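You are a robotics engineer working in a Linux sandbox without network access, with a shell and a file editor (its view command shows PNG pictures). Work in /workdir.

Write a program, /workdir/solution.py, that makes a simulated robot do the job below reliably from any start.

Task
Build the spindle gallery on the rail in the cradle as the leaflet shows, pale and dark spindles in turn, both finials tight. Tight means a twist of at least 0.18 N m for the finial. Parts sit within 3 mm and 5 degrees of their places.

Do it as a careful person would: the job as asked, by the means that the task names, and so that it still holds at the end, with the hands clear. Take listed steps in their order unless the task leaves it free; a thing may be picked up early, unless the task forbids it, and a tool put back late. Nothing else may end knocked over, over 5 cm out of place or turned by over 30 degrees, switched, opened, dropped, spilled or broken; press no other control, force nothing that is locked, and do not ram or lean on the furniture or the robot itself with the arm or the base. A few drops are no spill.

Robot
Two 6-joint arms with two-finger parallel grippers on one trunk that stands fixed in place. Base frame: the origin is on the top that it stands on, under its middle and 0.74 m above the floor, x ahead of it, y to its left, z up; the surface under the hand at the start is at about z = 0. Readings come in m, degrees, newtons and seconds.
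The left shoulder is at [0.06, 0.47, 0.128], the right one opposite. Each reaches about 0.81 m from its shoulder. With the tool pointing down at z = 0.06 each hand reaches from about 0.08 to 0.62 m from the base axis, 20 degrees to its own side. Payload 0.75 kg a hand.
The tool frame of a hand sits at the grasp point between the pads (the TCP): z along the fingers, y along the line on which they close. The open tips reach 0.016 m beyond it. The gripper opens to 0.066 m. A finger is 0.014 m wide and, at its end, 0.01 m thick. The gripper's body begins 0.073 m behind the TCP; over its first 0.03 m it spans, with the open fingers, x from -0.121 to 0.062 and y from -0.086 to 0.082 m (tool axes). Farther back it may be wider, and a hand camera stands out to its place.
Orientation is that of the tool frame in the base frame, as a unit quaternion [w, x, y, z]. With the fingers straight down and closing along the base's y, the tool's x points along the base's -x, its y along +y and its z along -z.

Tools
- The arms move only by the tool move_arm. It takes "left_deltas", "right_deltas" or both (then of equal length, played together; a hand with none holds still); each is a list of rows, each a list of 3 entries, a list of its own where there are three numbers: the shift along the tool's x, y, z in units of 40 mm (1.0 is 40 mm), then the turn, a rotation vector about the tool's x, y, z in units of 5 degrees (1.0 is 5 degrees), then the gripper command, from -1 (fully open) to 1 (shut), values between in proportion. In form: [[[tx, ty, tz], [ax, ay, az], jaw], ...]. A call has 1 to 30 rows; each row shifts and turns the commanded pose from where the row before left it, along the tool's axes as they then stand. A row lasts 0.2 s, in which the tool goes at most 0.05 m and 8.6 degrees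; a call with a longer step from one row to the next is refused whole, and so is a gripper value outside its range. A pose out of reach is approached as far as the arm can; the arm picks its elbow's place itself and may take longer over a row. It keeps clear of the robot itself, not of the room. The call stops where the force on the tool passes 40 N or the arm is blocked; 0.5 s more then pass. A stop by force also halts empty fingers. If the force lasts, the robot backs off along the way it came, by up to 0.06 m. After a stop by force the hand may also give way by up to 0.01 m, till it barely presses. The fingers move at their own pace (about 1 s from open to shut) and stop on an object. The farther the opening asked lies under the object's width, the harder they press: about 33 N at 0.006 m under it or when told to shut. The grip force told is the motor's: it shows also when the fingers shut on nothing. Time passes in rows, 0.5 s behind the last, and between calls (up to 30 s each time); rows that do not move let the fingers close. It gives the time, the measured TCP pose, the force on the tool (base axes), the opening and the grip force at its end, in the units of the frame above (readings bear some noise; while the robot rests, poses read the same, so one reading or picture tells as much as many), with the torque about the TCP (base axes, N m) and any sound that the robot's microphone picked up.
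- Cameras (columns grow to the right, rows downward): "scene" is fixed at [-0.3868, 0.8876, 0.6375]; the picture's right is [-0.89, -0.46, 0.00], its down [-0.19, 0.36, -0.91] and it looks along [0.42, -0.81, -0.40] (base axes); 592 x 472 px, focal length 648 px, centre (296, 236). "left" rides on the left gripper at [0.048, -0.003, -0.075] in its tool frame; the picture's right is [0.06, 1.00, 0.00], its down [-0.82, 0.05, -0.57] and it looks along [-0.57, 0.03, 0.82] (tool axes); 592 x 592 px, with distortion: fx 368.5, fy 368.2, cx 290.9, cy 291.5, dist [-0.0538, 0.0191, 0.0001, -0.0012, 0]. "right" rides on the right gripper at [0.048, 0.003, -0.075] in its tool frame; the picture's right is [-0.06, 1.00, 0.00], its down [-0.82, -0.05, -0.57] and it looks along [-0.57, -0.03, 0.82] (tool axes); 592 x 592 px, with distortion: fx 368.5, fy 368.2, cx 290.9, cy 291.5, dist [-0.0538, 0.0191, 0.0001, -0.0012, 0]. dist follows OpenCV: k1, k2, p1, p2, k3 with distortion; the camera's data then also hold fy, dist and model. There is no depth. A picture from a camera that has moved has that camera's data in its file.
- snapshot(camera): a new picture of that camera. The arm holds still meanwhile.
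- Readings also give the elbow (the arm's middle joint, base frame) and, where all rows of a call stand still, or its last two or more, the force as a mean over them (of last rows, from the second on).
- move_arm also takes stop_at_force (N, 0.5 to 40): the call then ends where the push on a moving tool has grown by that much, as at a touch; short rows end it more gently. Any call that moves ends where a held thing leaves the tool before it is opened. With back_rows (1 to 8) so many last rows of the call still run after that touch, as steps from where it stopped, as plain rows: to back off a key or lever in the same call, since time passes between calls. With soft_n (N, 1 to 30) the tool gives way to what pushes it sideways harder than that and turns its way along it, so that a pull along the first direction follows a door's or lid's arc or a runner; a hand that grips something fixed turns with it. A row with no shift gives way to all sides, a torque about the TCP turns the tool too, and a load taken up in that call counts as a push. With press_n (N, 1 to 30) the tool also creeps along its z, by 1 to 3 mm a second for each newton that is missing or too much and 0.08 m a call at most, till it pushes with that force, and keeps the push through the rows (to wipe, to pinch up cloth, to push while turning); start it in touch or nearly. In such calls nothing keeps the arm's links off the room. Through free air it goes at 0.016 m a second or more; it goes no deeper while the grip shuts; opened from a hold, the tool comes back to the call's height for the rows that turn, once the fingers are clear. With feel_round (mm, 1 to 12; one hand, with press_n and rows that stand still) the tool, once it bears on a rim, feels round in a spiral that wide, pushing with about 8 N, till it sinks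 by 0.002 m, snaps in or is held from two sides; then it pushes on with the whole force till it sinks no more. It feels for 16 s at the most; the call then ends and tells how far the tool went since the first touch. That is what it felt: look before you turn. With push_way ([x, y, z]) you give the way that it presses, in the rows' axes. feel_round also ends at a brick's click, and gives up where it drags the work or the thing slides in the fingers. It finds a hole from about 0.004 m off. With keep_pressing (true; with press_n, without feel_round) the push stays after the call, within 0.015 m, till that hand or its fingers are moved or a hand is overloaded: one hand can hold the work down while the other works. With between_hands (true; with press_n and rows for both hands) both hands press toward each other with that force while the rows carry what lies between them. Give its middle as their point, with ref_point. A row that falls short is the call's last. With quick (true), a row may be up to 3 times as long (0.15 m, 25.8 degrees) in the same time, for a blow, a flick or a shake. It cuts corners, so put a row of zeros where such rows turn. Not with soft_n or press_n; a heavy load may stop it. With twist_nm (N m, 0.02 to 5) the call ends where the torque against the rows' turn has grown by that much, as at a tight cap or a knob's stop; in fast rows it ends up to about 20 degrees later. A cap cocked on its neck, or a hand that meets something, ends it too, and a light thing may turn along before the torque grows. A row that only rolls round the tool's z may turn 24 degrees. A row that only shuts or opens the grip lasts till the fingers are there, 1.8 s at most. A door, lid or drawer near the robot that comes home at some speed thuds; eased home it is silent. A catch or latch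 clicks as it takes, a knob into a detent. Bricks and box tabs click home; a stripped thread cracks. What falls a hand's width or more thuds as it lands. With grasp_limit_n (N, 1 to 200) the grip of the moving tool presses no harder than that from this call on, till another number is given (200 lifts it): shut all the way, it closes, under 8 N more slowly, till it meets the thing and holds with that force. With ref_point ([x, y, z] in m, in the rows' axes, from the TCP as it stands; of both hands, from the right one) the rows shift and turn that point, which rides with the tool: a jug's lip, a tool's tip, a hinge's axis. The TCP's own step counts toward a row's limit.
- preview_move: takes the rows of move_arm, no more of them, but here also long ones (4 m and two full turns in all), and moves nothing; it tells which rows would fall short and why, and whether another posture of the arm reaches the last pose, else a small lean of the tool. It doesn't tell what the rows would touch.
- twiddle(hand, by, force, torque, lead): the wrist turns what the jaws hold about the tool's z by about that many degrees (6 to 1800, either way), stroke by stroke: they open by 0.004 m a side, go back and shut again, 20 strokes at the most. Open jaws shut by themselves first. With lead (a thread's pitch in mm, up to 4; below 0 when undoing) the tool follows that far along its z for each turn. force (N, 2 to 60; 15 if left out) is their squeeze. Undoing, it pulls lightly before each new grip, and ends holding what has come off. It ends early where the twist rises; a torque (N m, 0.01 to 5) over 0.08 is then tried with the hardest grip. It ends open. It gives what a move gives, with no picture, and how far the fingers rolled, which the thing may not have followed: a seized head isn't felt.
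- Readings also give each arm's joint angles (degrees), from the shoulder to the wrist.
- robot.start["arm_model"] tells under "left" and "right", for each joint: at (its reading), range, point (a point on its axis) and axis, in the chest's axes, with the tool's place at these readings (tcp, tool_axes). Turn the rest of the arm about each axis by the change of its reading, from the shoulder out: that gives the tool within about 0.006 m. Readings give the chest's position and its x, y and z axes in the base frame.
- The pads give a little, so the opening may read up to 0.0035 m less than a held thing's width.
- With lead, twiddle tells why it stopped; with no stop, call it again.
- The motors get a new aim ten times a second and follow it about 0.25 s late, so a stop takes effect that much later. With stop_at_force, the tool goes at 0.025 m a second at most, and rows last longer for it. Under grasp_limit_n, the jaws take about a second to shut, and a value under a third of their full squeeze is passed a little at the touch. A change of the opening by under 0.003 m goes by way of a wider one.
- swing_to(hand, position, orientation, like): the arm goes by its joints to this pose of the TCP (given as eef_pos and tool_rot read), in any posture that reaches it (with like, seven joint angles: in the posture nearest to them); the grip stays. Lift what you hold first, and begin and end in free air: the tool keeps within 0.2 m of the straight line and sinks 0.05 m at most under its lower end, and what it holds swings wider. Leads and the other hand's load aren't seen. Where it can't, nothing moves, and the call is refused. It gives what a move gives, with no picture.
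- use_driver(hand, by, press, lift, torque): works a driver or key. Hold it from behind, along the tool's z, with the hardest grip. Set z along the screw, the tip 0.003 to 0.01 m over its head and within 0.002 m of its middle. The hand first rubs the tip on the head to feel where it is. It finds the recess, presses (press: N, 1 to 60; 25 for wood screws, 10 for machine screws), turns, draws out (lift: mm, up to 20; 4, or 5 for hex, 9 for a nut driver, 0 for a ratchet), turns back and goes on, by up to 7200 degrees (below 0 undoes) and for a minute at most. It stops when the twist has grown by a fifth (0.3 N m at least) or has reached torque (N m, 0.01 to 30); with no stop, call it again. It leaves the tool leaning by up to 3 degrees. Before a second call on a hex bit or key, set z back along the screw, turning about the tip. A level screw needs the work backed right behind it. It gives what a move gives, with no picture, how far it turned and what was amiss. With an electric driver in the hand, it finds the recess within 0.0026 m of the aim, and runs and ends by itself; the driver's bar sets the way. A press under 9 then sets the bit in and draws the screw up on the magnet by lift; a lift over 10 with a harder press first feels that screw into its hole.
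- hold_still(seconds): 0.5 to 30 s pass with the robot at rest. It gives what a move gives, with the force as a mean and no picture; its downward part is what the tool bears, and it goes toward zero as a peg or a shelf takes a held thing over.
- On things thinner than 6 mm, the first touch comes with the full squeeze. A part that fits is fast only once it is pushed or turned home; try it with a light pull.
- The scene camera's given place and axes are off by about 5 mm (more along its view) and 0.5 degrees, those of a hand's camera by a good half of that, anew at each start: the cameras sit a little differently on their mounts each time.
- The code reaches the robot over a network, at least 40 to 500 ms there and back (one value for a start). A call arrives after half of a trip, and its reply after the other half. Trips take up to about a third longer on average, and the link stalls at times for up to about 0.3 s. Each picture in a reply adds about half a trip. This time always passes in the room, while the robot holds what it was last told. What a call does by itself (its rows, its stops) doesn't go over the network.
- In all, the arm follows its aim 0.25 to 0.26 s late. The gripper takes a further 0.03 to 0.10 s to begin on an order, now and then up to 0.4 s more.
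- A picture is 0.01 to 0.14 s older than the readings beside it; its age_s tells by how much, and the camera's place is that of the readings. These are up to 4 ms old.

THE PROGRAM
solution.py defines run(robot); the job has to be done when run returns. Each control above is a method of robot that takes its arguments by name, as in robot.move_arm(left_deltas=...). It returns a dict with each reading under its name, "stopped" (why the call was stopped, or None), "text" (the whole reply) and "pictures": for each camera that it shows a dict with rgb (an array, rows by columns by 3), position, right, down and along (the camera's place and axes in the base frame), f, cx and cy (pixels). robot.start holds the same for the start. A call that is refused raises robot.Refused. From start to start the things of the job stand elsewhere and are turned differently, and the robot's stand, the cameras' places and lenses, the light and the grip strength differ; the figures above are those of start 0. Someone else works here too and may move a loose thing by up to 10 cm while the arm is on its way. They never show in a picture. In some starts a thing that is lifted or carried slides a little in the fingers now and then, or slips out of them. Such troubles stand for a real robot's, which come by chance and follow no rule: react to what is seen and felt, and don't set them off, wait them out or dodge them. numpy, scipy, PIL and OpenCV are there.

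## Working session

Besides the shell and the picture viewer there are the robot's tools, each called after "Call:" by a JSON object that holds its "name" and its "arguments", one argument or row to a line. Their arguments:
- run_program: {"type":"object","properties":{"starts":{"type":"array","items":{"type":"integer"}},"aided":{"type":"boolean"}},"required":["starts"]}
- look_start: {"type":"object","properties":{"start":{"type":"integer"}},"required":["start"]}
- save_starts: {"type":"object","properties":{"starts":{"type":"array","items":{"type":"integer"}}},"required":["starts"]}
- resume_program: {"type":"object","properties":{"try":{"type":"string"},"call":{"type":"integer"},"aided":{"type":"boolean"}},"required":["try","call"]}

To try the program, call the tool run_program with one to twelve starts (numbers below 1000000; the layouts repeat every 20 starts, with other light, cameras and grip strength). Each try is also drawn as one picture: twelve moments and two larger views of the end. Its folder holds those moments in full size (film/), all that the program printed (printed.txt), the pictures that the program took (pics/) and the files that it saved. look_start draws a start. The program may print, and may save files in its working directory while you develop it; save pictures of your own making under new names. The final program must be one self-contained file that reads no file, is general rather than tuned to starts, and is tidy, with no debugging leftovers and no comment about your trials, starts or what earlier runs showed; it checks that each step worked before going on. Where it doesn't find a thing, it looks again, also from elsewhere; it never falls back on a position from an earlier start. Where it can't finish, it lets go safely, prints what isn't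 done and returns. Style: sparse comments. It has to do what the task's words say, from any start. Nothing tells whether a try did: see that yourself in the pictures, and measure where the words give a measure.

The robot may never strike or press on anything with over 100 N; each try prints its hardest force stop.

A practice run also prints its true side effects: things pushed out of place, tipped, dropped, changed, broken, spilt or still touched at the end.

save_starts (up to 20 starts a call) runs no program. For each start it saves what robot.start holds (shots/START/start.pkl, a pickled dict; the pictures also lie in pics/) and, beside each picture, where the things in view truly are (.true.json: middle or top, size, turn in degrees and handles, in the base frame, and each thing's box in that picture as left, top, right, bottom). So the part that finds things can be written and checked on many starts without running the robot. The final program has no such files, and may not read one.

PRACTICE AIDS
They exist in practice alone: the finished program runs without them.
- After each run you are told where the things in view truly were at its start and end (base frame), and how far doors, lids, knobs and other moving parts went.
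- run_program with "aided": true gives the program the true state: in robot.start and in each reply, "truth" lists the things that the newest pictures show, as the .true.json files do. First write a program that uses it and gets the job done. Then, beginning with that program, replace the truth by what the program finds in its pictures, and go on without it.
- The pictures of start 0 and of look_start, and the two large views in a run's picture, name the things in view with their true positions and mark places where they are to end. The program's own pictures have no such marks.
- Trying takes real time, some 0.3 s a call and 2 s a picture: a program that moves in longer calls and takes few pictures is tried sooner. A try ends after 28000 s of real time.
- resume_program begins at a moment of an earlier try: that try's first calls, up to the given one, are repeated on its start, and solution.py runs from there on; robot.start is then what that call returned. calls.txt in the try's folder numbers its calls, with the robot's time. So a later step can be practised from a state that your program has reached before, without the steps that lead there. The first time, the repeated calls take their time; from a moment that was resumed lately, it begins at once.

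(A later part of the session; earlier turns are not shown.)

Call:
{"name": "run_program", "arguments": {
  "starts": [112,114,116,120,121,123,124,125,127,128,129,130]
}}

```text
start 112: the program ran to its end; ended at 958 s after 582 calls; force stops 0; side effects: none; picture: runs/022_start112/film.png
truly, at the start (base frame, m): top rail middle [0.143, -0.133, 0.008], turned -96.0 degrees; pale spindle middle [0.129, 0.277, 0.047], turned -61.0 degrees; dark spindle middle [0.164, 0.214, 0.047], turned -61.0 degrees; pale spindle middle [0.146, 0.245, 0.047], turned -61.0 degrees; dark spindle middle [0.181, 0.182, 0.047], turned -61.0 degrees; pale spindle middle [0.213, 0.241, 0.047], turned -61.0 degrees; dark spindle middle [0.178, 0.304, 0.047], turned -61.0 degrees; pale spindle middle [0.195, 0.273, 0.047], turned -61.0 degrees; corner post middle [0.211, -0.357, 0.054], turned -97.0 degrees; corner post middle [0.202, -0.427, 0.054], turned -97.0 degrees; finial middle [0.329, -0.442, 0.018], turned -61.0 degrees; finial middle [0.466, -0.286, 0.018], turned 124.0 degrees; leaflet middle [0.437, -0.03, 0.133], turned -84.0 degrees; bottom rail middle [0.24, -0.088, 0.018], turned -90.0 degrees; spindle rack middle [0.179, 0.243, 0.01], turned -61.0 degrees; post rack middle [0.207, -0.392, 0.01], turned -97.0 degrees
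truly, at the end (base frame, m): top rail middle [0.24, -0.088, 0.091], turned -90.0 degrees; pale spindle middle [0.24, -0.178, 0.055], turned -85.0 degrees; pale spindle middle [0.24, 0.002, 0.055], turned -90.0 degrees; dark spindle middle [0.24, -0.148, 0.055], turned -101.0 degrees; corner post middle [0.24, -0.216, 0.062], turned -2.0 degrees; corner post middle [0.24, 0.04, 0.062], turned -2.0 degrees; finial middle [0.24, 0.04, 0.117], turned -11.0 degrees; finial middle [0.24, -0.216, 0.117], turned 78.0 degrees; post rack middle [0.206, -0.392, 0.01], turned -97.0 degrees; spindle rack middle [0.177, 0.247, 0.01], turned -61.0 degrees
! shifted 26 post held 0.93 [ 0.   0.  -2.1  0.   0.5  0.1]
! shifted 115 top rail held 0.83 [-0.1  0.  -0.  -0.   2.5 -0. ]
! retry top rail 26.2
real 1580 cpu 205 looks 195

start 114: the program ran to its end; ended at 980 s after 713 calls; force stops 0; side effects: none; picture: runs/022_start114/film.png
truly, at the start (base frame, m): top rail middle [0.212, 0.305, 0.008], turned 85.0 degrees; pale spindle middle [0.055, 0.21, 0.047], turned -98.0 degrees; dark spindle middle [0.046, 0.139, 0.047], turned -98.0 degrees; pale spindle middle [0.05, 0.175, 0.047], turned -98.0 degrees; dark spindle middle [0.041, 0.103, 0.047], turned -98.0 degrees; pale spindle middle [0.101, 0.131, 0.047], turned -98.0 degrees; dark spindle middle [0.111, 0.203, 0.047], turned -98.0 degrees; pale spindle middle [0.106, 0.167, 0.047], turned -98.0 degrees; corner post middle [0.173, -0.298, 0.054], turned -93.0 degrees; corner post middle [0.17, -0.368, 0.054], turned -93.0 degrees; finial middle [0.031, -0.331, 0.018], turned 98.0 degrees; finial middle [0.367, -0.249, 0.018], turned -62.0 degrees; leaflet middle [0.456, 0.006,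 0.133], turned -92.0 degrees; bottom rail middle [0.19, -0.038, 0.018], turned -90.0 degrees; spindle rack middle [0.076, 0.153, 0.01], turned -98.0 degrees; post rack middle [0.171, -0.333, 0.01], turned -93.0 degrees
truly, at the end (base frame, m): top rail middle [0.19, -0.038, 0.091], turned 90.0 degrees; pale spindle middle [0.19, -0.128, 0.055], turned -88.0 degrees; dark spindle middle [0.19, -0.038, 0.055], turned -121.0 degrees; pale spindle middle [0.19, -0.068, 0.055], turned -90.0 degrees; dark spindle middle [0.19, 0.022, 0.055], turned 134.0 degrees; pale spindle middle [0.19, 0.052, 0.055], turned -149.0 degrees; dark spindle middle [0.19, -0.098, 0.055], turned -102.0 degrees; pale spindle middle [0.19, -0.008, 0.055], turned -85.0 degrees; corner post middle [0.19, 0.09, 0.062], turned -90.0 degrees; corner post middle [0.19, -0.166, 0.062], turned -1.0 degrees; finial middle [0.19, -0.166, 0.117], turned 81.0 degrees; finial middle [0.19, 0.09, 0.117], turned -76.0 degrees; post rack middle [0.17, -0.331, 0.01], turned -92.0 degrees
! shifted 17 post held 0.85 [-0.4 -0.   0.1  0.1  3.1 -0. ]
! shifted 23 post rack  0.93 [-6.2  2.8 -0.  -0.  -0.   0.8]
! Trouble: the hand does not get to the post
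! Trouble: the right hand fell short
! Trouble: the hand does not get to the post
! Trouble: the hand does not get to the post
! shifted 103 pale held 0.73 [ 0.7  0.1  0.1  0.  -1.6  0. ]
! shifted 166 finial held 0.98 [-0.   0.1 -2.7  0.2 -0.4 -0. ]
! shifted 201 finial held 0.96 [-0.   0.  -3.5  0.2 -0.1 -0. ]
real 1645 cpu 210 looks 224

start 116: the program ran to its end; ended at 989 s after 536 calls; force stops 0; side effects: none; picture: runs/022_start116/film.png
truly, at the start (base frame, m): top rail middle [0.337, -0.048, 0.008], turned -99.0 degrees; pale spindle middle [0.123, 0.237, 0.047], turned -56.0 degrees; dark spindle middle [0.163, 0.177, 0.047], turned -56.0 degrees; pale spindle middle [0.143, 0.207, 0.047], turned -56.0 degrees; dark spindle middle [0.183, 0.148, 0.047], turned -56.0 degrees; pale spindle middle [0.21, 0.209, 0.047], turned -56.0 degrees; dark spindle middle [0.17, 0.268, 0.047], turned -56.0 degrees; pale spindle middle [0.19, 0.238, 0.047], turned -56.0 degrees; corner post middle [0.192, -0.375, 0.054], turned -91.0 degrees; corner post middle [0.191, -0.445, 0.054], turned -91.0 degrees; finial middle [0.121, -0.109, 0.018], turned 131.0 degrees; finial middle [0.134, -0.308, 0.018], turned 36.0 degrees; leaflet middle [0.499, -0.151, 0.133], turned -92.0 degrees; bottom rail middle [0.24, -0.088, 0.018], turned -90.0 degrees; spindle rack middle [0.177, 0.208, 0.01], turned -56.0 degrees; post rack middle [0.191, -0.41, 0.01], turned -91.0 degrees
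truly, at the end (base frame, m): top rail middle [0.24, -0.087, 0.091], turned -90.0 degrees; pale spindle middle [0.24, -0.177, 0.055], turned -89.0 degrees; dark spindle middle [0.24, -0.087, 0.055], turned -76.0 degrees; pale spindle middle [0.24, -0.117, 0.055], turned -87.0 degrees; dark spindle middle [0.24, -0.147, 0.055], turned -58.0 degrees; pale spindle middle [0.24, 0.003, 0.055], turned -88.0 degrees; dark spindle middle [0.24, -0.027, 0.055], turned -89.0 degrees; pale spindle middle [0.24, -0.057, 0.055], turned -45.0 degrees; corner post middle [0.24, 0.041, 0.062], turned -1.0 degrees; corner post middle [0.24, -0.216, 0.062], turned -2.0 degrees; finial middle [0.24, 0.041, 0.117], turned 93.0 degrees; finial middle [0.24, -0.216, 0.117], turned 1.0 degrees; post rack middle [0.19, -0.41, 0.01], turned -91.0 degrees; spindle rack middle [0.177, 0.213, 0.01], turned -55.0 degrees; leaflet middle [0.499, -0.151, 0.133], turned -92.0 degrees; guide disc middle [0.31, -0.818, 0.006], turned -90.0 degrees
! shifted 14 post held 0.93 [  0.8  -0.1 -10.6  -0.4   0.5  -0.1]
! shifted 60 pale held 0.7 [ 0.1 -1.  -1.2 -1.8  2.5  0. ]
real 1568 cpu 187 looks 190

start 120: the program ran to its end; ended at 1109 s after 723 calls; force stops 0; side effects: none; picture: runs/022_start120/film.png
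truly, at the start (base frame, m): top rail middle [0.324, -0.176, 0.008], turned -102.0 degrees; pale spindle middle [0.158, 0.213, 0.047], turned -65.0 degrees; dark spindle middle [0.188, 0.147, 0.047], turned -65.0 degrees; pale spindle middle [0.173, 0.18, 0.047], turned -65.0 degrees; dark spindle middle [0.203, 0.114, 0.047], turned -65.0 degrees; pale spindle middle [0.239, 0.17, 0.047], turned -65.0 degrees; dark spindle middle [0.209, 0.236, 0.047], turned -65.0 degrees; pale spindle middle [0.224, 0.203, 0.047], turned -65.0 degrees; corner post middle [0.218, -0.329, 0.054], turned -125.0 degrees; corner post middle [0.177, -0.386, 0.054], turned -125.0 degrees; finial middle [0.124, -0.104, 0.018], turned -138.0 degrees; leaflet middle [0.512, -0.12, 0.133], turned -90.0 degrees; bottom rail middle [0.24, -0.088, 0.018], turned -90.0 degrees; spindle rack middle [0.206, 0.175, 0.01], turned -65.0 degrees; post rack middle [0.197, -0.357, 0.01], turned -125.0 degrees
truly, at the end (base frame, m): top rail middle [0.241, -0.088, 0.091], turned -90.0 degrees; pale spindle middle [0.241, -0.178, 0.055], turned -123.0 degrees; dark spindle middle [0.24, -0.088, 0.055], turned -79.0 degrees; pale spindle middle [0.24, -0.118, 0.055], turned -101.0 degrees; dark spindle middle [0.241, -0.148, 0.055], turned -56.0 degrees; pale spindle middle [0.24, 0.003, 0.055], turned -94.0 degrees; dark spindle middle [0.24, -0.027, 0.055], turned -103.0 degrees; pale spindle middle [0.24, -0.058, 0.055], turned -76.0 degrees; corner post middle [0.24, 0.04, 0.062], turned -91.0 degrees; corner post middle [0.159, -0.18, 0.015], turned -87.0 degrees; finial middle [0.189, -0.273, 0.014], turned 127.0 degrees; finial middle [0.24, 0.04, 0.117], turned -165.0 degrees; post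 rack middle [0.197, -0.359, 0.01], turned -126.0 degrees; spindle rack middle [0.206, 0.177, 0.01], turned -65.0 degrees; leaflet middle [0.512, -0.12, 0.133], turned -90.0 degrees
! shifted 25 post held 0.96 [-0.1  0.  -2.4  0.1  0.3  0.1]
! retry top rail 28.3
! retry top rail 27.3
! shifted 139 top rail held 0.87 [ 0.3 -0.   0.2 -0.   3.3 -0. ]
! retry top rail 28.0
! retry top rail 27.3
! retry top rail 25.4
! retry top rail 27.1
! retry top rail 24.8
! tenons
! tenons
! tenons
! tenons
! tenons
! tenons
! tenons
! tenons
! Trouble: the top rail does not go over the spindles
! shifted 282 finial  0.85 [ 1.6  1.4 -0.7  0.3 -0.2  0. ]
! Trouble: the rail is not where it was expected
! Trouble: the finial is not on its stud
! Trouble: there is no way to bring the finial to its seat
! Trouble: there is no way to bring the finial to its seat
! Trouble: there is no way to bring the finial to its seat
! Trouble: there is no way to bring the finial to its seat
! Trouble: there is no way to bring the finial to its seat
Not done: finial
real 2067 cpu 336 looks 293

start 121: the program ran to its end; ended at 1027 s after 521 calls; force stops 0; side effects: none; picture: runs/022_start121/film.png
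truly, at the start (base frame, m): top rail middle [0.319, -0.037, 0.008], turned -91.0 degrees; pale spindle middle [0.203, 0.267, 0.047], turned -57.0 degrees; dark spindle middle [0.242, 0.207, 0.047], turned -57.0 degrees; pale spindle middle [0.222, 0.237, 0.047], turned -57.0 degrees; dark spindle middle [0.261, 0.177, 0.047], turned -57.0 degrees; pale spindle middle [0.289, 0.237, 0.047], turned -57.0 degrees; dark spindle middle [0.25, 0.298, 0.047], turned -57.0 degrees; pale spindle middle [0.269, 0.268, 0.047], turned -57.0 degrees; corner post middle [0.266, -0.328, 0.054], turned -94.0 degrees; corner post middle [0.261, -0.398, 0.054], turned -94.0 degrees; finial middle [0.351, -0.261, 0.018], turned -21.0 degrees; finial middle [0.38, -0.339, 0.018], turned 8.0 degrees; leaflet middle [0.492, -0.085, 0.133], turned -92.0 degrees; bottom rail middle [0.24, -0.088, 0.018], turned -90.0 degrees; spindle rack middle [0.255, 0.237, 0.01], turned -57.0 degrees; post rack middle [0.263, -0.363, 0.01], turned -94.0 degrees
truly, at the end (base frame, m): top rail middle [0.24, -0.088, 0.091], turned -90.0 degrees; pale spindle middle [0.24, -0.178, 0.055], turned -103.0 degrees; dark spindle middle [0.24, -0.088, 0.055], turned -90.0 degrees; pale spindle middle [0.24, -0.118, 0.055], turned -104.0 degrees; dark spindle middle [0.24, -0.028, 0.055], turned -90.0 degrees; pale spindle middle [0.24, 0.002, 0.055], turned -89.0 degrees; dark spindle middle [0.24, -0.148, 0.055], turned -77.0 degrees; pale spindle middle [0.24, -0.058, 0.055], turned -89.0 degrees; corner post middle [0.241, -0.217, 0.062], turned -2.0 degrees; corner post middle [0.24, 0.04, 0.062], turned -1.0 degrees; finial middle [0.241, -0.217, 0.117], turned -41.0 degrees; finial middle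 [0.24, 0.04, 0.117], turned 67.0 degrees; post rack middle [0.262, -0.364, 0.01], turned -95.0 degrees; spindle rack middle [0.256, 0.239, 0.01], turned -57.0 degrees; guide disc middle [0.31, -0.818, 0.006], turned -90.0 degrees
real 1578 cpu 186 looks 186

start 123: the program ran to its end; ended at 960 s after 534 calls; force stops 0; side effects: none; picture: runs/022_start123/film.png
truly, at the start (base frame, m): top rail middle [0.365, -0.194, 0.008], turned -92.0 degrees; pale spindle middle [0.314, 0.264, 0.047], turned -91.0 degrees; dark spindle middle [0.312, 0.192, 0.047], turned -91.0 degrees; pale spindle middle [0.313, 0.228, 0.047], turned -91.0 degrees; dark spindle middle [0.312, 0.156, 0.047], turned -91.0 degrees; pale spindle middle [0.368, 0.19, 0.047], turned -91.0 degrees; dark spindle middle [0.37, 0.262, 0.047], turned -91.0 degrees; pale spindle middle [0.369, 0.226, 0.047], turned -91.0 degrees; corner post middle [0.288, -0.353, 0.054], turned -116.0 degrees; corner post middle [0.257, -0.416, 0.054], turned -116.0 degrees; finial middle [0.153, -0.108, 0.018], turned -19.0 degrees; finial middle [0.5, -0.363, 0.018], turned 175.0 degrees; bottom rail middle [0.29, -0.088, 0.018], turned -90.0 degrees; leaflet middle [0.523, 0.041, 0.133], turned -86.0 degrees; spindle rack middle [0.341, 0.209, 0.01], turned -91.0 degrees; post rack middle [0.272, -0.384, 0.01], turned -116.0 degrees
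truly, at the end (base frame, m): top rail middle [0.291, -0.088, 0.091], turned -90.0 degrees; pale spindle middle [0.29, -0.178, 0.055], turned -32.0 degrees; dark spindle middle [0.29, -0.088, 0.055], turned -104.0 degrees; pale spindle middle [0.29, -0.118, 0.055], turned -88.0 degrees; dark spindle middle [0.29, -0.028, 0.055], turned -121.0 degrees; pale spindle middle [0.29, -0.058, 0.055], turned -75.0 degrees; dark spindle middle [0.29, -0.148, 0.055], turned -103.0 degrees; pale spindle middle [0.29, 0.002, 0.055], turned -90.0 degrees; corner post middle [0.29, 0.04, 0.062], turned -91.0 degrees; corner post middle [0.291, -0.216, 0.062], turned -2.0 degrees; finial middle [0.29, 0.04, 0.117], turned -54.0 degrees; finial middle [0.291, -0.216, 0.117], turned -125.0 degrees; post rack middle [0.272, -0.385, 0.01], turned -116.0 degrees; spindle rack middle [0.338, 0.211, 0.01], turned -91.0 degrees
! shifted 36 pale held 0.51 [ -2.   -0.3   0.7   1.5 -17.4   0.2]
! shifted 37 pale held 0.78 [ 2.3  0.3 -2.  -1.1 17.7 -0. ]
! shifted 177 finial  0.78 [-0.2  0.7 -0.6  0.5  0.1 -0. ]
real 1590 cpu 212 looks 194

start 124: the program ran to its end; ended at 910 s after 546 calls; force stops 0; side effects: none; picture: runs/022_start124/film.png
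truly, at the start (base frame, m): top rail middle [0.389, -0.061, 0.008], turned -92.0 degrees; pale spindle middle [0.204, 0.305, 0.047], turned -51.0 degrees; dark spindle middle [0.249, 0.249, 0.047], turned -51.0 degrees; pale spindle middle [0.226, 0.277, 0.047], turned -51.0 degrees; dark spindle middle [0.271, 0.221, 0.047], turned -51.0 degrees; pale spindle middle [0.292, 0.284, 0.047], turned -51.0 degrees; dark spindle middle [0.247, 0.34, 0.047], turned -51.0 degrees; pale spindle middle [0.27, 0.312, 0.047], turned -51.0 degrees; corner post middle [0.2, -0.299, 0.054], turned -59.0 degrees; corner post middle [0.236, -0.359, 0.054], turned -59.0 degrees; finial middle [0.181, -0.166, 0.018], turned 109.0 degrees; finial middle [0.428, -0.401, 0.018], turned -25.0 degrees; bottom rail middle [0.29, -0.038, 0.018], turned -90.0 degrees; leaflet middle [0.539, -0.035, 0.133], turned -94.0 degrees; spindle rack middle [0.259, 0.28, 0.01], turned -51.0 degrees; post rack middle [0.218, -0.329, 0.01], turned -59.0 degrees
truly, at the end (base frame, m): top rail middle [0.29, -0.038, 0.091], turned -90.0 degrees; pale spindle middle [0.29, -0.128, 0.055], turned -90.0 degrees; dark spindle middle [0.29, 0.022, 0.055], turned -90.0 degrees; pale spindle middle [0.29, -0.068, 0.055], turned -77.0 degrees; dark spindle middle [0.29, -0.038, 0.055], turned -99.0 degrees; pale spindle middle [0.29, 0.052, 0.055], turned -149.0 degrees; dark spindle middle [0.29, -0.098, 0.055], turned -103.0 degrees; pale spindle middle [0.29, -0.008, 0.055], turned -59.0 degrees; corner post middle [0.29, -0.167, 0.062], turned -1.0 degrees; corner post middle [0.29, 0.09, 0.062], turned -2.0 degrees; finial middle [0.29, 0.09, 0.118], turned 51.0 degrees; finial middle [0.291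, -0.167, 0.117], turned 39.0 degrees; post rack middle [0.217, -0.329, 0.01], turned -58.0 degrees; spindle rack middle [0.257, 0.283, 0.01], turned -52.0 degrees; guide disc middle [0.36, -0.768, 0.006], turned -90.0 degrees
! shifted 22 post held 0.86 [-0.6  0.1  0.2  0.3  2.4 -0.2]
! shifted 119 top rail held 0.87 [ 0.1  0.  -2.6  0.  -0.3 -0.2]
! shifted 125 top rail held 0.79 [-1.3  0.  -0.1 -0.1  2.4 -0.1]
real 1533 cpu 182 looks 192

start 125: the program ran to its end; ended at 897 s after 558 calls; force stops 0; side effects: none; picture: runs/022_start125/film.png
truly, at the start (base frame, m): top rail middle [0.435, -0.24, 0.008], turned -101.0 degrees; pale spindle middle [0.369, 0.213, 0.047], turned -67.0 degrees; dark spindle middle [0.397, 0.147, 0.047], turned -67.0 degrees; pale spindle middle [0.383, 0.18, 0.047], turned -67.0 degrees; dark spindle middle [0.411, 0.114, 0.047], turned -67.0 degrees; pale spindle middle [0.448, 0.169, 0.047], turned -67.0 degrees; dark spindle middle [0.42, 0.235, 0.047], turned -67.0 degrees; pale spindle middle [0.434, 0.202, 0.047], turned -67.0 degrees; corner post middle [0.289, -0.364, 0.054], turned -70.0 degrees; corner post middle [0.313, -0.43, 0.054], turned -70.0 degrees; finial middle [0.153, -0.251, 0.018], turned -112.0 degrees; finial middle [0.165, -0.103, 0.018], turned -31.0 degrees; spindle rack middle [0.416, 0.174, 0.01], turned -67.0 degrees; bottom rail middle [0.34, -0.088, 0.018], turned -90.0 degrees; leaflet middle [0.608, -0.106, 0.133], turned -92.0 degrees; post rack middle [0.301, -0.397, 0.01], turned -70.0 degrees
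truly, at the end (base frame, m): top rail middle [0.34, -0.088, 0.091], turned -90.0 degrees; pale spindle middle [0.34, -0.177, 0.055], turned -57.0 degrees; dark spindle middle [0.34, -0.087, 0.055], turned -90.0 degrees; pale spindle middle [0.34, -0.117, 0.055], turned -76.0 degrees; dark spindle middle [0.34, -0.027, 0.055], turned -104.0 degrees; pale spindle middle [0.34, -0.057, 0.055], turned -75.0 degrees; dark spindle middle [0.34, -0.147, 0.055], turned -123.0 degrees; pale spindle middle [0.34, 0.003, 0.055], turned -89.0 degrees; corner post middle [0.34, 0.041, 0.062], turned -2.0 degrees; corner post middle [0.34, -0.216, 0.062], turned -92.0 degrees; finial middle [0.34, -0.216, 0.117], turned -166.0 degrees; finial middle [0.34, 0.041, 0.117], turned -69.0 degrees; post rack middle [0.301, -0.397, 0.01], turned -70.0 degrees; spindle rack middle [0.411, 0.176, 0.01], turned -65.0 degrees
! shifted 17 post held 0.82 [-0.7  0.1  0.3  0.3  3.8  0.1]
! shifted 30 post held 0.79 [-0.7  0.1  0.4  0.1  3.   0.2]
! Trouble: the finial is not where it was
! shifted 195 finial  0.73 [-0.7  0.4 -0.5  0.3  0.4 -0. ]
real 1592 cpu 220 looks 205

start 127: the program ran to its end; ended at 951 s after 584 calls; force stops 0; side effects: none; picture: runs/022_start127/film.png
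truly, at the start (base frame, m): top rail middle [0.38, 0.059, 0.008], turned -93.0 degrees; pale spindle middle [0.239, 0.402, 0.047], turned -89.0 degrees; dark spindle middle [0.24, 0.33, 0.047], turned -89.0 degrees; pale spindle middle [0.239, 0.366, 0.047], turned -89.0 degrees; dark spindle middle [0.24, 0.294, 0.047], turned -89.0 degrees; pale spindle middle [0.296, 0.331, 0.047], turned -89.0 degrees; dark spindle middle [0.295, 0.403, 0.047], turned -89.0 degrees; pale spindle middle [0.295, 0.367, 0.047], turned -89.0 degrees; corner post middle [0.252, -0.218, 0.054], turned -124.0 degrees; corner post middle [0.213, -0.276, 0.054], turned -124.0 degrees; finial middle [0.274, -0.39, 0.018], turned -53.0 degrees; finial middle [0.125, -0.337, 0.018], turned -67.0 degrees; guide disc middle [0.36, -0.718, 0.006], turned -90.0 degrees; spindle rack middle [0.267, 0.348, 0.01], turned -89.0 degrees; post rack middle [0.232, -0.247, 0.01], turned -124.0 degrees; bottom rail middle [0.29, 0.012, 0.018], turned -90.0 degrees
truly, at the end (base frame, m): top rail middle [0.29, 0.012, 0.091], turned -90.0 degrees; pale spindle middle [0.29, -0.078, 0.055], turned -121.0 degrees; dark spindle middle [0.29, 0.072, 0.055], turned -135.0 degrees; pale spindle middle [0.29, 0.042, 0.055], turned -59.0 degrees; dark spindle middle [0.29, 0.012, 0.055], turned -90.0 degrees; pale spindle middle [0.29, -0.018, 0.055], turned -66.0 degrees; dark spindle middle [0.29, -0.048, 0.055], turned -166.0 degrees; pale spindle middle [0.29, 0.102, 0.055], turned -90.0 degrees; corner post middle [0.29, 0.14, 0.062], turned -2.0 degrees; corner post middle [0.29, -0.116, 0.062], turned -92.0 degrees; finial middle [0.29, -0.116, 0.117], turned 2.0 degrees; finial middle [0.29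, 0.14, 0.117], turned -85.0 degrees; spindle rack middle [0.261, 0.35, 0.01], turned -88.0 degrees; post rack middle [0.232, -0.247, 0.01], turned -124.0 degrees; guide disc middle [0.36, -0.718, 0.006], turned -90.0 degrees
! shifted 23 post  0.79 [ 0.8  0.1 -0.   0.1  0.5 -0. ]
! shifted 54 pale held 0.81 [ 0.4  0.3 -1.4  0.3  0.4  0. ]
! shifted 77 pale held 0.69 [-0.9 -0.5  2.8  0.1 -2.3 -0. ]
real 1602 cpu 194 looks 197

start 128: the program ran to its end; ended at 914 s after 548 calls; force stops 0; side effects: none; picture: runs/022_start128/film.png
truly, at the start (base frame, m): top rail middle [0.375, -0.046, 0.008], turned -86.0 degrees; pale spindle middle [0.283, 0.3, 0.047], turned -88.0 degrees; dark spindle middle [0.285, 0.228, 0.047], turned -88.0 degrees; pale spindle middle [0.284, 0.264, 0.047], turned -88.0 degrees; dark spindle middle [0.286, 0.192, 0.047], turned -88.0 degrees; pale spindle middle [0.341, 0.23, 0.047], turned -88.0 degrees; dark spindle middle [0.339, 0.302, 0.047], turned -88.0 degrees; pale spindle middle [0.34, 0.266, 0.047], turned -88.0 degrees; corner post middle [0.237, -0.296, 0.054], turned -87.0 degrees; corner post middle [0.24, -0.366, 0.054], turned -87.0 degrees; finial middle [0.523, -0.223, 0.018], turned -44.0 degrees; finial middle [0.069, -0.137, 0.018], turned 175.0 degrees; bottom rail middle [0.29, -0.038, 0.018], turned -90.0 degrees; spindle rack middle [0.313, 0.247, 0.01], turned -88.0 degrees; leaflet middle [0.526, 0.069, 0.133], turned -89.0 degrees; post rack middle [0.239, -0.331, 0.01], turned -87.0 degrees
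truly, at the end (base frame, m): top rail middle [0.29, -0.038, 0.091], turned -90.0 degrees; pale spindle middle [0.29, -0.128, 0.055], turned -85.0 degrees; dark spindle middle [0.29, 0.022, 0.055], turned -133.0 degrees; pale spindle middle [0.29, -0.068, 0.055], turned -102.0 degrees; dark spindle middle [0.29, -0.038, 0.055], turned -89.0 degrees; pale spindle middle [0.29, 0.052, 0.055], turned -148.0 degrees; dark spindle middle [0.29, -0.098, 0.055], turned -148.0 degrees; pale spindle middle [0.29, -0.008, 0.055], turned -44.0 degrees; corner post middle [0.29, -0.166, 0.062], turned -2.0 degrees; corner post middle [0.29, 0.09, 0.062], turned -1.0 degrees; finial middle [0.29, 0.09, 0.117], turned 54.0 degrees; finial middle [0.29, -0.166, 0.117], turned 123.0 degrees; post rack middle [0.238, -0.334, 0.01], turned -87.0 degrees; spindle rack middle [0.313, 0.252, 0.01], turned -86.0 degrees; guide disc middle [0.36, -0.768, 0.006], turned -90.0 degrees
! shifted 16 post held 0.88 [-0.3 -0.  -3.3 -0.1  2.2 -0. ]
! shifted 22 post held 0.88 [-0.6  0.   0.3  0.1  2.5  0. ]
! retry post 12.8
! Trouble: the finial is not where it was
real 1590 cpu 204 looks 199

start 129: the program ran to its end; ended at 830 s after 500 calls; force stops 0; side effects: none; picture: runs/022_start129/film.png
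truly, at the start (base frame, m): top rail middle [0.123, 0.194, 0.008], turned 68.0 degrees; pale spindle middle [0.323, 0.327, 0.047], turned -93.0 degrees; dark spindle middle [0.319, 0.255, 0.047], turned -93.0 degrees; pale spindle middle [0.321, 0.291, 0.047], turned -93.0 degrees; dark spindle middle [0.317, 0.219, 0.047], turned -93.0 degrees; pale spindle middle [0.375, 0.252, 0.047], turned -93.0 degrees; dark spindle middle [0.379, 0.324, 0.047], turned -93.0 degrees; pale spindle middle [0.377, 0.288, 0.047], turned -93.0 degrees; corner post middle [0.393, -0.205, 0.054], turned -87.0 degrees; corner post middle [0.397, -0.275, 0.054], turned -87.0 degrees; finial middle [0.191, -0.207, 0.018], turned 64.0 degrees; finial middle [0.192, -0.083, 0.018], turned 42.0 degrees; bottom rail middle [0.29, 0.012, 0.018], turned -90.0 degrees; spindle rack middle [0.348, 0.272, 0.01], turned -93.0 degrees; leaflet middle [0.529, 0.064, 0.133], turned -86.0 degrees; post rack middle [0.395, -0.24, 0.01], turned -87.0 degrees
truly, at the end (base frame, m): top rail middle [0.29, 0.012, 0.091], turned 90.0 degrees; pale spindle middle [0.29, -0.078, 0.055], turned -103.0 degrees; dark spindle middle [0.29, 0.072, 0.055], turned -148.0 degrees; pale spindle middle [0.29, 0.042, 0.055], turned -59.0 degrees; dark spindle middle [0.29, 0.012, 0.055], turned -90.0 degrees; pale spindle middle [0.29, -0.018, 0.055], turned -33.0 degrees; dark spindle middle [0.29, -0.048, 0.055], turned 168.0 degrees; pale spindle middle [0.29, 0.102, 0.055], turned -90.0 degrees; corner post middle [0.29, 0.14, 0.062], turned -2.0 degrees; corner post middle [0.29, -0.116, 0.062], turned -2.0 degrees; finial middle [0.29, -0.116, 0.117], turned 56.0 degrees; finial middle [0.29, 0.14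, 0.117], turned 102.0 degrees; spindle rack middle [0.345, 0.273, 0.01], turned -94.0 degrees; post rack middle [0.394, -0.24, 0.01], turned -86.0 degrees; guide disc middle [0.36, -0.718, 0.006], turned -90.0 degrees
! shifted 15 post held 0.81 [ 0.6 -0.   0.1 -0.1  2.4 -0.1]
! shifted 18 post held 0.83 [-0.7  0.  -0.2 -0.1  0.5 -0.1]
real 1435 cpu 180 looks 185

start 130: the program ran to its end; ended at 1025 s after 571 calls; force stops 0; side effects: none; picture: runs/022_start130/film.png
truly, at the start (base frame, m): top rail middle [0.444, 0.064, 0.008], turned 91.0 degrees; pale spindle middle [0.323, 0.252, 0.047], turned -85.0 degrees; dark spindle middle [0.329, 0.181, 0.047], turned -85.0 degrees; pale spindle middle [0.326, 0.216, 0.047], turned -85.0 degrees; dark spindle middle [0.332, 0.145, 0.047], turned -85.0 degrees; pale spindle middle [0.385, 0.186, 0.047], turned -85.0 degrees; dark spindle middle [0.378, 0.257, 0.047], turned -85.0 degrees; pale spindle middle [0.382, 0.221, 0.047], turned -85.0 degrees; corner post middle [0.341, -0.375, 0.054], turned -106.0 degrees; corner post middle [0.321, -0.442, 0.054], turned -106.0 degrees; finial middle [0.242, -0.081, 0.018], turned -104.0 degrees; finial middle [0.173, -0.188, 0.018], turned 144.0 degrees; bottom rail middle [0.34, -0.088, 0.018], turned -90.0 degrees; spindle rack middle [0.355, 0.201, 0.01], turned -85.0 degrees; leaflet middle [0.589, -0.114, 0.133], turned -90.0 degrees; post rack middle [0.331, -0.409, 0.01], turned -106.0 degrees
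truly, at the end (base frame, m): top rail middle [0.34, -0.088, 0.091], turned 90.0 degrees; pale spindle middle [0.34, -0.178, 0.055], turned -77.0 degrees; dark spindle middle [0.34, -0.088, 0.055], turned -89.0 degrees; pale spindle middle [0.34, -0.118, 0.055], turned -76.0 degrees; dark spindle middle [0.34, -0.028, 0.055], turned -121.0 degrees; pale spindle middle [0.34, -0.058, 0.055], turned 105.0 degrees; dark spindle middle [0.34, -0.148, 0.055], turned -135.0 degrees; pale spindle middle [0.34, 0.002, 0.055], turned -91.0 degrees; corner post middle [0.34, -0.216, 0.062], turned -92.0 degrees; corner post middle [0.34, 0.04, 0.062], turned -2.0 degrees; finial middle [0.341, -0.216, 0.117], turned 113.0 degrees; finial middle [0.34, 0.04, 0.117], turned 111.0 degrees; post rack middle [0.329, -0.409, 0.01], turned -105.0 degrees; spindle rack middle [0.351, 0.201, 0.01], turned -84.0 degrees
! shifted 22 post held 0.76 [ 0.4 -0.3 -0.1 -1.1 -2.1 -0.1]
! retry top rail 25.1
! shifted 195 finial  0.7 [-0.4  0.4 -0.6  0.3  0.3  0. ]
real 1663 cpu 218 looks 210
```

```bash
cd /workdir && awk '/## top rail/{f=1} f' runs/022_start120/dbg.txt | grep -v "fit\|^look" | head -75 | cut -c1-170
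```

```text
## top rail right 3.5 lean 5 [ 0.  0. 91.]
   send l 20  -> [302.  470.8 295.4] F [-3.9, 0.5, -4.8] w 24.1 
   send r 14  -> [ 322.4 -179.1  147.9] F [0.0, 0.3, 2.3] w 23.8 
   send r 1  -> [ 322.4 -179.4  146.1] F [0.3, 0.1, 2.2] w 41.6 
   send r 8  -> [ 323.  -178.2   55.3] F [-0.1, 0.0, 2.4] w 41.6 
   send r 2  -> [ 322.8 -177.4   32.9] F [0.5, 0.4, 2.2] w 41.6 
   send r 1  -> [ 323.5 -177.5   21. ] F [0.8, 0.3, 2.5] w 41.6 
   send r 1 {'grasp_limit_n': 200} -> [ 324.7 -178.6   19.5] F [1.2, -1.4, 4.1] w 23.3 
   send r 3  -> [ 323.4 -179.1   35.6] F [-0.5, -0.2, -4.3] w 23.3 
   send r 3  -> [ 322.2 -179.9   71.2] F [0.2, 0.2, -4.3] w 23.3 
   send r 9  -> [237.4 -92.6 148.3] F [-2.2, -6.1, -2.2] w 23.3 
   send r 3  -> [203.8 -90.3 148.9] F [2.2, 6.4, 0.4] w 23.3 
   send r 6  -> [274.3 -93.5 143.9] F [-3.4, -5.7, -2.0] w 23.3 
   send r 5  -> [239.5 -90.2 140.4] F [3.2, 5.9, -0.2] w 23.3 
##   hover [[-4.1, -0.9, 42.1], [-4.2, -0.8, 39.0]]
   send r 2  -> [238.6 -90.7 131.9] F [0.4, 1.2, 2.3] w 23.3 
##   hover [[0.9, 0.9, 28.8], [0.9, 0.4, 29.6]]
   send r 1  -> [237.9 -90.9 134.9] F [1.0, 3.3, -2.2] w 23.3 
##   hover [[-0.2, 0.4, 32.0], [-0.2, 1.7, 34.8]]
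   send r 1  -> [238.2 -92.3 131.3] F [-2.9, -4.7, -0.2] w 23.3 
##   hover [[-1.2, -0.3, 30.1], [-1.2, 1.2, 30.2]]
   send r 1  -> [239.  -92.6 131.4] F [-1.8, -6.2, -1.8] w 23.3 
##   hover [[-2.9, 0.1, 29.9], [-2.9, -0.7, 29.9]]
   send r 10 {'stop_at_force': 14} -> [239.9 -89.6 126.8] F [-0.3, 2.1, 4.3] w 23.3 stopped in row 9 (right hand): the force on the tool changed by as much as was asked; 
##   pushed [[1.1, -0.6, 27.3], [1.0, -1.9, 24.1]] False
   press [0.5 0.8 0.1] F [-0.1, 2.6, 6.1] None 
##   pressed [[1.9, -1.2, 28.3], [1.9, -2.4, 24.0]]
## ! retry top rail 28.3
   send r 3  -> [239.5 -90.1 147.4] F [-1.3, 0.6, -3.6] w 23.3 
   send r 3  -> [204.4 -90.4 149.5] F [2.6, 6.4, 0.9] w 23.3 
   send r 6  -> [272.7 -94.8 143.4] F [-3.1, -5.9, -2.2] w 23.3 
   send r 5  -> [239.5 -91.1 139.4] F [2.8, 6.7, 0.8] w 23.3 
##   hover [[-3.2, -0.5, 38.4], [-3.2, -0.7, 34.8]]
   send r 1  -> [238.1 -92.  132.2] F [0.3, 1.7, 1.2] w 23.3 
##   hover [[-1.8, -0.1, 33.2], [-1.8, 1.6, 31.8]]
   send r 1  -> [239.2 -92.3 130.6] F [-1.2, 0.9, 2.0] w 23.3 
##   hover [[-1.2, -0.0, 29.1], [-1.2, -1.0, 29.3]]
   send r 1  -> [240.1 -91.7 131.4] F [-1.1, -5.2, -1.3] w 23.3 
##   hover [[-0.3, -0.9, 31.3], [-0.3, -1.4, 29.5]]
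   send r 1  -> [239.7 -90.6 133.4] F [3.2, 5.0, -0.3] w 23.3 
##   hover [[0.8, -0.4, 32.0], [0.8, -0.9, 32.3]]
   send r 11 {'stop_at_force': 14} -> [238.9 -90.3 126.5] F [-0.5, -2.3, -0.6] w 23.3 stopped in row 10 (right hand): the force on the tool changed by as much as was aske
##   pushed [[0.8, -0.1, 27.3], [0.7, 0.4, 23.4]] False
   press [-0.   0.6 -0. ] F [-1.1, -3.6, 1.8] None 
##   pressed [[1.2, -0.8, 27.3], [1.1, 1.2, 23.6]]
## ! retry top rail 27.3
   send r 3  -> [239.1 -90.  146.9] F [0.2, 0.3, -5.0] w 23.3 
   send r 3  -> [203.8 -89.4 149.1] F [2.4, 6.5, 0.7] w 23.3 
   send r 6  -> [274.  -92.8 142.9] F [-2.7, -5.1, -3.0] w 23.3 
   send r 5  -> [239.6 -90.3 138.8] F [3.9, 6.4, -0.3] w 23.3 
##   hover [[-1.9, -1.3, 37.6], [-1.9, -1.1, 35.5]]
   send r 1  -> [237.7 -89.9 131.8] F [1.2, 0.5, 1.6] w 23.3 
##   hover [[0.8, 1.2, 32.0], [0.8, 1.1, 32.1]]
   send r 1  -> [239.  -89.1 130.6] F [-2.1, -3.3, -0.4] w 23.3 
##   hover [[2.2, 0.4, 29.7], [2.2, -0.0, 29.5]]
   send r 9 {'stop_at_force': 14} -> [238.6 -91.1 126.4] F [-1.7, -3.0, 0.2] w 23.3 stopped in row 7 (right hand): the force on the tool changed by as much as was asked; 
##   pushed [[0.2, -0.0, 28.1], [0.2, -0.1, 22.9]] False
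   press [ 2.1 -0.  -7.2] F [0.3, 1.2, 4.2] None 
## ! shifted 139 top rail held 0.87 [ 0.3 -0.   0.2 -0.   3.3 -0. ]
##   pressed [[0.1, -2.2, 28.0], [-0.6, -2.5, 9.3]]
## ! retry top rail 28.0
   send r 3  -> [241.4 -91.1 136.2] F [-0.2, 0.8, -4.0] w 23.3 
   send r 4  -> [205.4 -92.2 146.9] F [2.7, 5.9, -0.1] w 23.3 
   send r 6  -> [274.7 -93.3 142.6] F [-3.3, -4.6, -1.9] w 23.3 
   send r 5  -> [239.3 -93.7 141. ] F [3.2, 6.6, 0.2] w 23.3 
##   hover [[-1.1, -0.8, 40.0], [-1.1, -0.3, 40.6]]
   send r 1  -> [238.9 -93.6 130.4] F [0.3, -0.3, 1.3] w 23.3 
##   hover [[-0.0, 0.5, 29.9], [-0.1, -0.9, 29.8]]
   send r 1  -> [238.1 -94.  133.6] F [2.0, 4.1, -1.0] w 23.3 
##   hover [[-1.1, 0.6, 32.1], [-1.1, 1.6, 33.2]]
   send r 1  -> [237.5 -96.  130.7] F [-1.9, -3.4, -1.6] w 23.3 
##   hover [[-2.9, 1.2, 31.3], [-2.9, 1.3, 29.7]]
   send r 1  -> [239.4 -93.8 131.2] F [-1.7, -3.6, -1.4] w 23.3 
##   hover [[0.4, -0.7, 31.4], [0.4, -0.6, 31.9]]
   send r 11 {'stop_at_force': 14} -> [239.9 -93.6 126.9] F [-2.1, -2.0, -0.2] w 23.3 stopped in row 9 (right hand): the force on the tool changed by as much as was asked
```

```bash
cd /workdir && awk '/## top rail/{f=1} f' runs/022_start120/dbg.txt | grep "fit\|^look" | sed -n 9,40p | cut -c1-215; grep -n "confirm post\|pushed" runs/022_start120/dbg.txt | head -4; ls runs/022_start120/pics | wc -l
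```

```text
look 111 right t 416.6 at [ 322.4 -179.9   71.7] w 23.3
   fit 111 top rail held 1.0 [1. 1.] 264 step [-0.24 -0.31  1.47  3.31  0.   -0.23] sd [0.99 0.2  0.15 1.81 0.16 0.03] local [  0.01  -0.19 -10.19  -1.37   0.05  -0.34]
look 112 right t 419.7 at [237.3 -92.7 148.2] w 23.3
   fit 112 top rail held 0.93 [0.93 0.99] 263 step [-0.06  0.12 -0.08  0.84 -0.06 -0.03] sd [0.82 0.14 0.14 1.27 0.13 0.03] local [ -0.05  -0.08 -10.26  -0.53  -0.01  -0.36]
   fit 112 rail  1.0 [1. 1.] 57 step [ 0.58  0.2   0.25 -0.04 -0.07  0.23] sd [1.24 0.24 1.3  0.22 0.19 0.09]
look 113 right t 421.7 at [203.6 -90.4 149. ] w 23.3
   fit 113 top rail held 0.92 [0.92 0.98] 232 step [0.19 0.02 0.09 0.41 0.12 0.02] sd [0.71 0.11 0.15 1.   0.12 0.03] local [  0.14  -0.05 -10.18  -0.12   0.1   -0.35]
   fit 113 rail  0.84 [0.84 0.79] 321 step [-0.05  0.04  1.31  0.1  -0.05 -0.06] sd [0.18 0.15 0.39 0.1  0.12 0.09]
look 114 right t 424.8 at [274.4 -93.5 144.2] w 23.3
   fit 114 top rail held 0.96 [0.96 0.99] 225 step [0.09 0.02 0.22 0.16 0.06 0.04] sd [0.64 0.09 0.15 0.83 0.12 0.03] local [ 0.23 -0.03 -9.98  0.04  0.16 -0.32]
   fit 114 rail  0.85 [0.85 0.83] 330 step [ 0.34 -0.43  0.4   0.1  -0.08  0.1 ] sd [0.17 0.15 0.37 0.09 0.12 0.11]
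look 115 right t 427.3 at [239.1 -90.2 140.5] w 23.3
   fit 115 top rail held 0.89 [0.89 0.98] 264 step [-0.02 -0.03 -0.08  0.07 -0.04  0.02] sd [0.6  0.08 0.14 0.74 0.11 0.03] local [  0.21  -0.04 -10.05   0.1    0.12  -0.31]
   fit 115 rail  0.0 [0.91 0.94] 58 step [10.72  0.64 -0.07  0.06  0.03 -0.01] sd [1.89 0.19 0.93 0.14 0.22 0.12]
   fit 115 rail  0.86 [0.86 0.8 ] 72 step [ 7.89  0.95 -1.21  0.16 -1.11  0.01] sd [1.26 0.19 1.07 0.38 0.25 0.12]
look 116 right t 430.4 at [238.7 -90.5 131.8] w 23.3
   fit 116 top rail held 0.81 [0.81 0.96] 264 step [-0.06  0.01 -0.12  0.06 -0.07 -0.  ] sd [0.58 0.08 0.14 0.68 0.11 0.03] local [  0.15  -0.04 -10.16   0.16   0.05  -0.31]
   fit 116 top rail held 0.81 [0.81 0.96] 264 step [-0.39  0.02 -0.2   0.04 -0.15 -0.01] sd [1.23 0.07 0.18 0.64 0.18 0.04] local [ -0.18  -0.02 -10.26   0.15  -0.03  -0.32]
   fit 116 rail  0.91 [0.91 0.83] 119 step [-0.56 -0.54  1.38 -0.1   0.25  0.08] sd [0.9  0.09 0.26 0.38 0.19 0.07]
look 117 right t 432.3 at [238.1 -91.3 135.2] w 23.3
   fit 117 top rail held 0.81 [0.81 0.96] 264 step [-0.05  0.01 -0.01  0.06  0.03  0.01] sd [0.57 0.07 0.14 0.63 0.11 0.03] local [  0.1   -0.03 -10.17   0.22   0.08  -0.31]
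   fit 117 top rail held 0.81 [0.81 0.96] 263 step [-0.41  0.01 -0.05  0.07 -0.03  0.  ] sd [1.25 0.07 0.19 0.64 0.19 0.04] local [ -0.26  -0.03 -10.21   0.23   0.02  -0.31]
   fit 117 rail  0.91 [0.91 0.81] 118 step [ 0.25 -0.38  0.52 -0.08  0.07 -0.02] sd [0.92 0.09 0.23 0.37 0.19 0.06]
look 118 right t 434.1 at [238.4 -92.1 131.1] w 23.3
   fit 118 top rail held 0.8 [0.8  0.96] 264 step [-0.06  0.02 -0.06  0.03 -0.07 -0.  ] sd [0.56 0.07 0.14 0.59 0.11 0.03] local [  0.04  -0.02 -10.23   0.25   0.01  -0.31]
   fit 118 top rail held 0.8 [0.8  0.96] 264 step [-0.31  0.02 -0.11  0.02 -0.13 -0.01] sd [1.25 0.07 0.18 0.64 0.19 0.04] local [ -0.21  -0.01 -10.29   0.24  -0.06  -0.32]
   fit 118 rail  0.89 [0.89 0.82] 120 step [ 0.01  0.22 -0.37  0.02  0.13 -0.03] sd [0.83 0.09 0.21 0.38 0.17 0.06]
look 119 right t 436.0 at [239.1 -92.4 131.2] w 23.3
   fit 119 top rail held 0.83 [0.83 0.97] 263 step [-0.04  0.    0.01  0.02 -0.    0.  ] sd [0.55 0.07 0.14 0.56 0.11 0.03] local [  0.    -0.02 -10.22   0.27   0.    -0.31]
   fit 119 top rail held 0.83 [0.83 0.96] 264 step [-0.19  0.    0.02 -0.   -0.02  0.  ] sd [1.22 0.07 0.18 0.64 0.18 0.04] local [ -0.15  -0.02 -10.22   0.25  -0.01  -0.31]
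   fit 119 rail  0.92 [0.92 0.83] 120 step [ 1.6  -0.01  0.03 -0.01  0.08  0.01] sd [1.32 0.09 0.21 0.38 0.17 0.06]
look 120 right t 440.1 at [239.8 -89.7 126.8] w 23.3
98:##   pushed [[0.8, 0.2, -1.3]] True
105:##   confirm post 0.7768595041322314 [ 0.3  0.1 -0.7  0.3  0.1 -0. ]
160:##   pushed [[0.4, -0.2, -0.8]] False
167:##   confirm post 0.824 [ 0.3 -0.2 -1.   0.1  0.  -0. ]
592
```

```bash
cd /workdir && python -c "
import cv2,numpy as np
ims=[cv2.resize(cv2.imread(f'runs/022_start120/v{n:03d}.jpg'),(800,800),interpolation=cv2.INTER_AREA) for n in (133,134,138,139)]
cv2.imwrite('/tmp/a.png',np.vstack([np.hstack(ims[:2]),np.hstack(ims[2:])]))"
```

```text
(no output)
```

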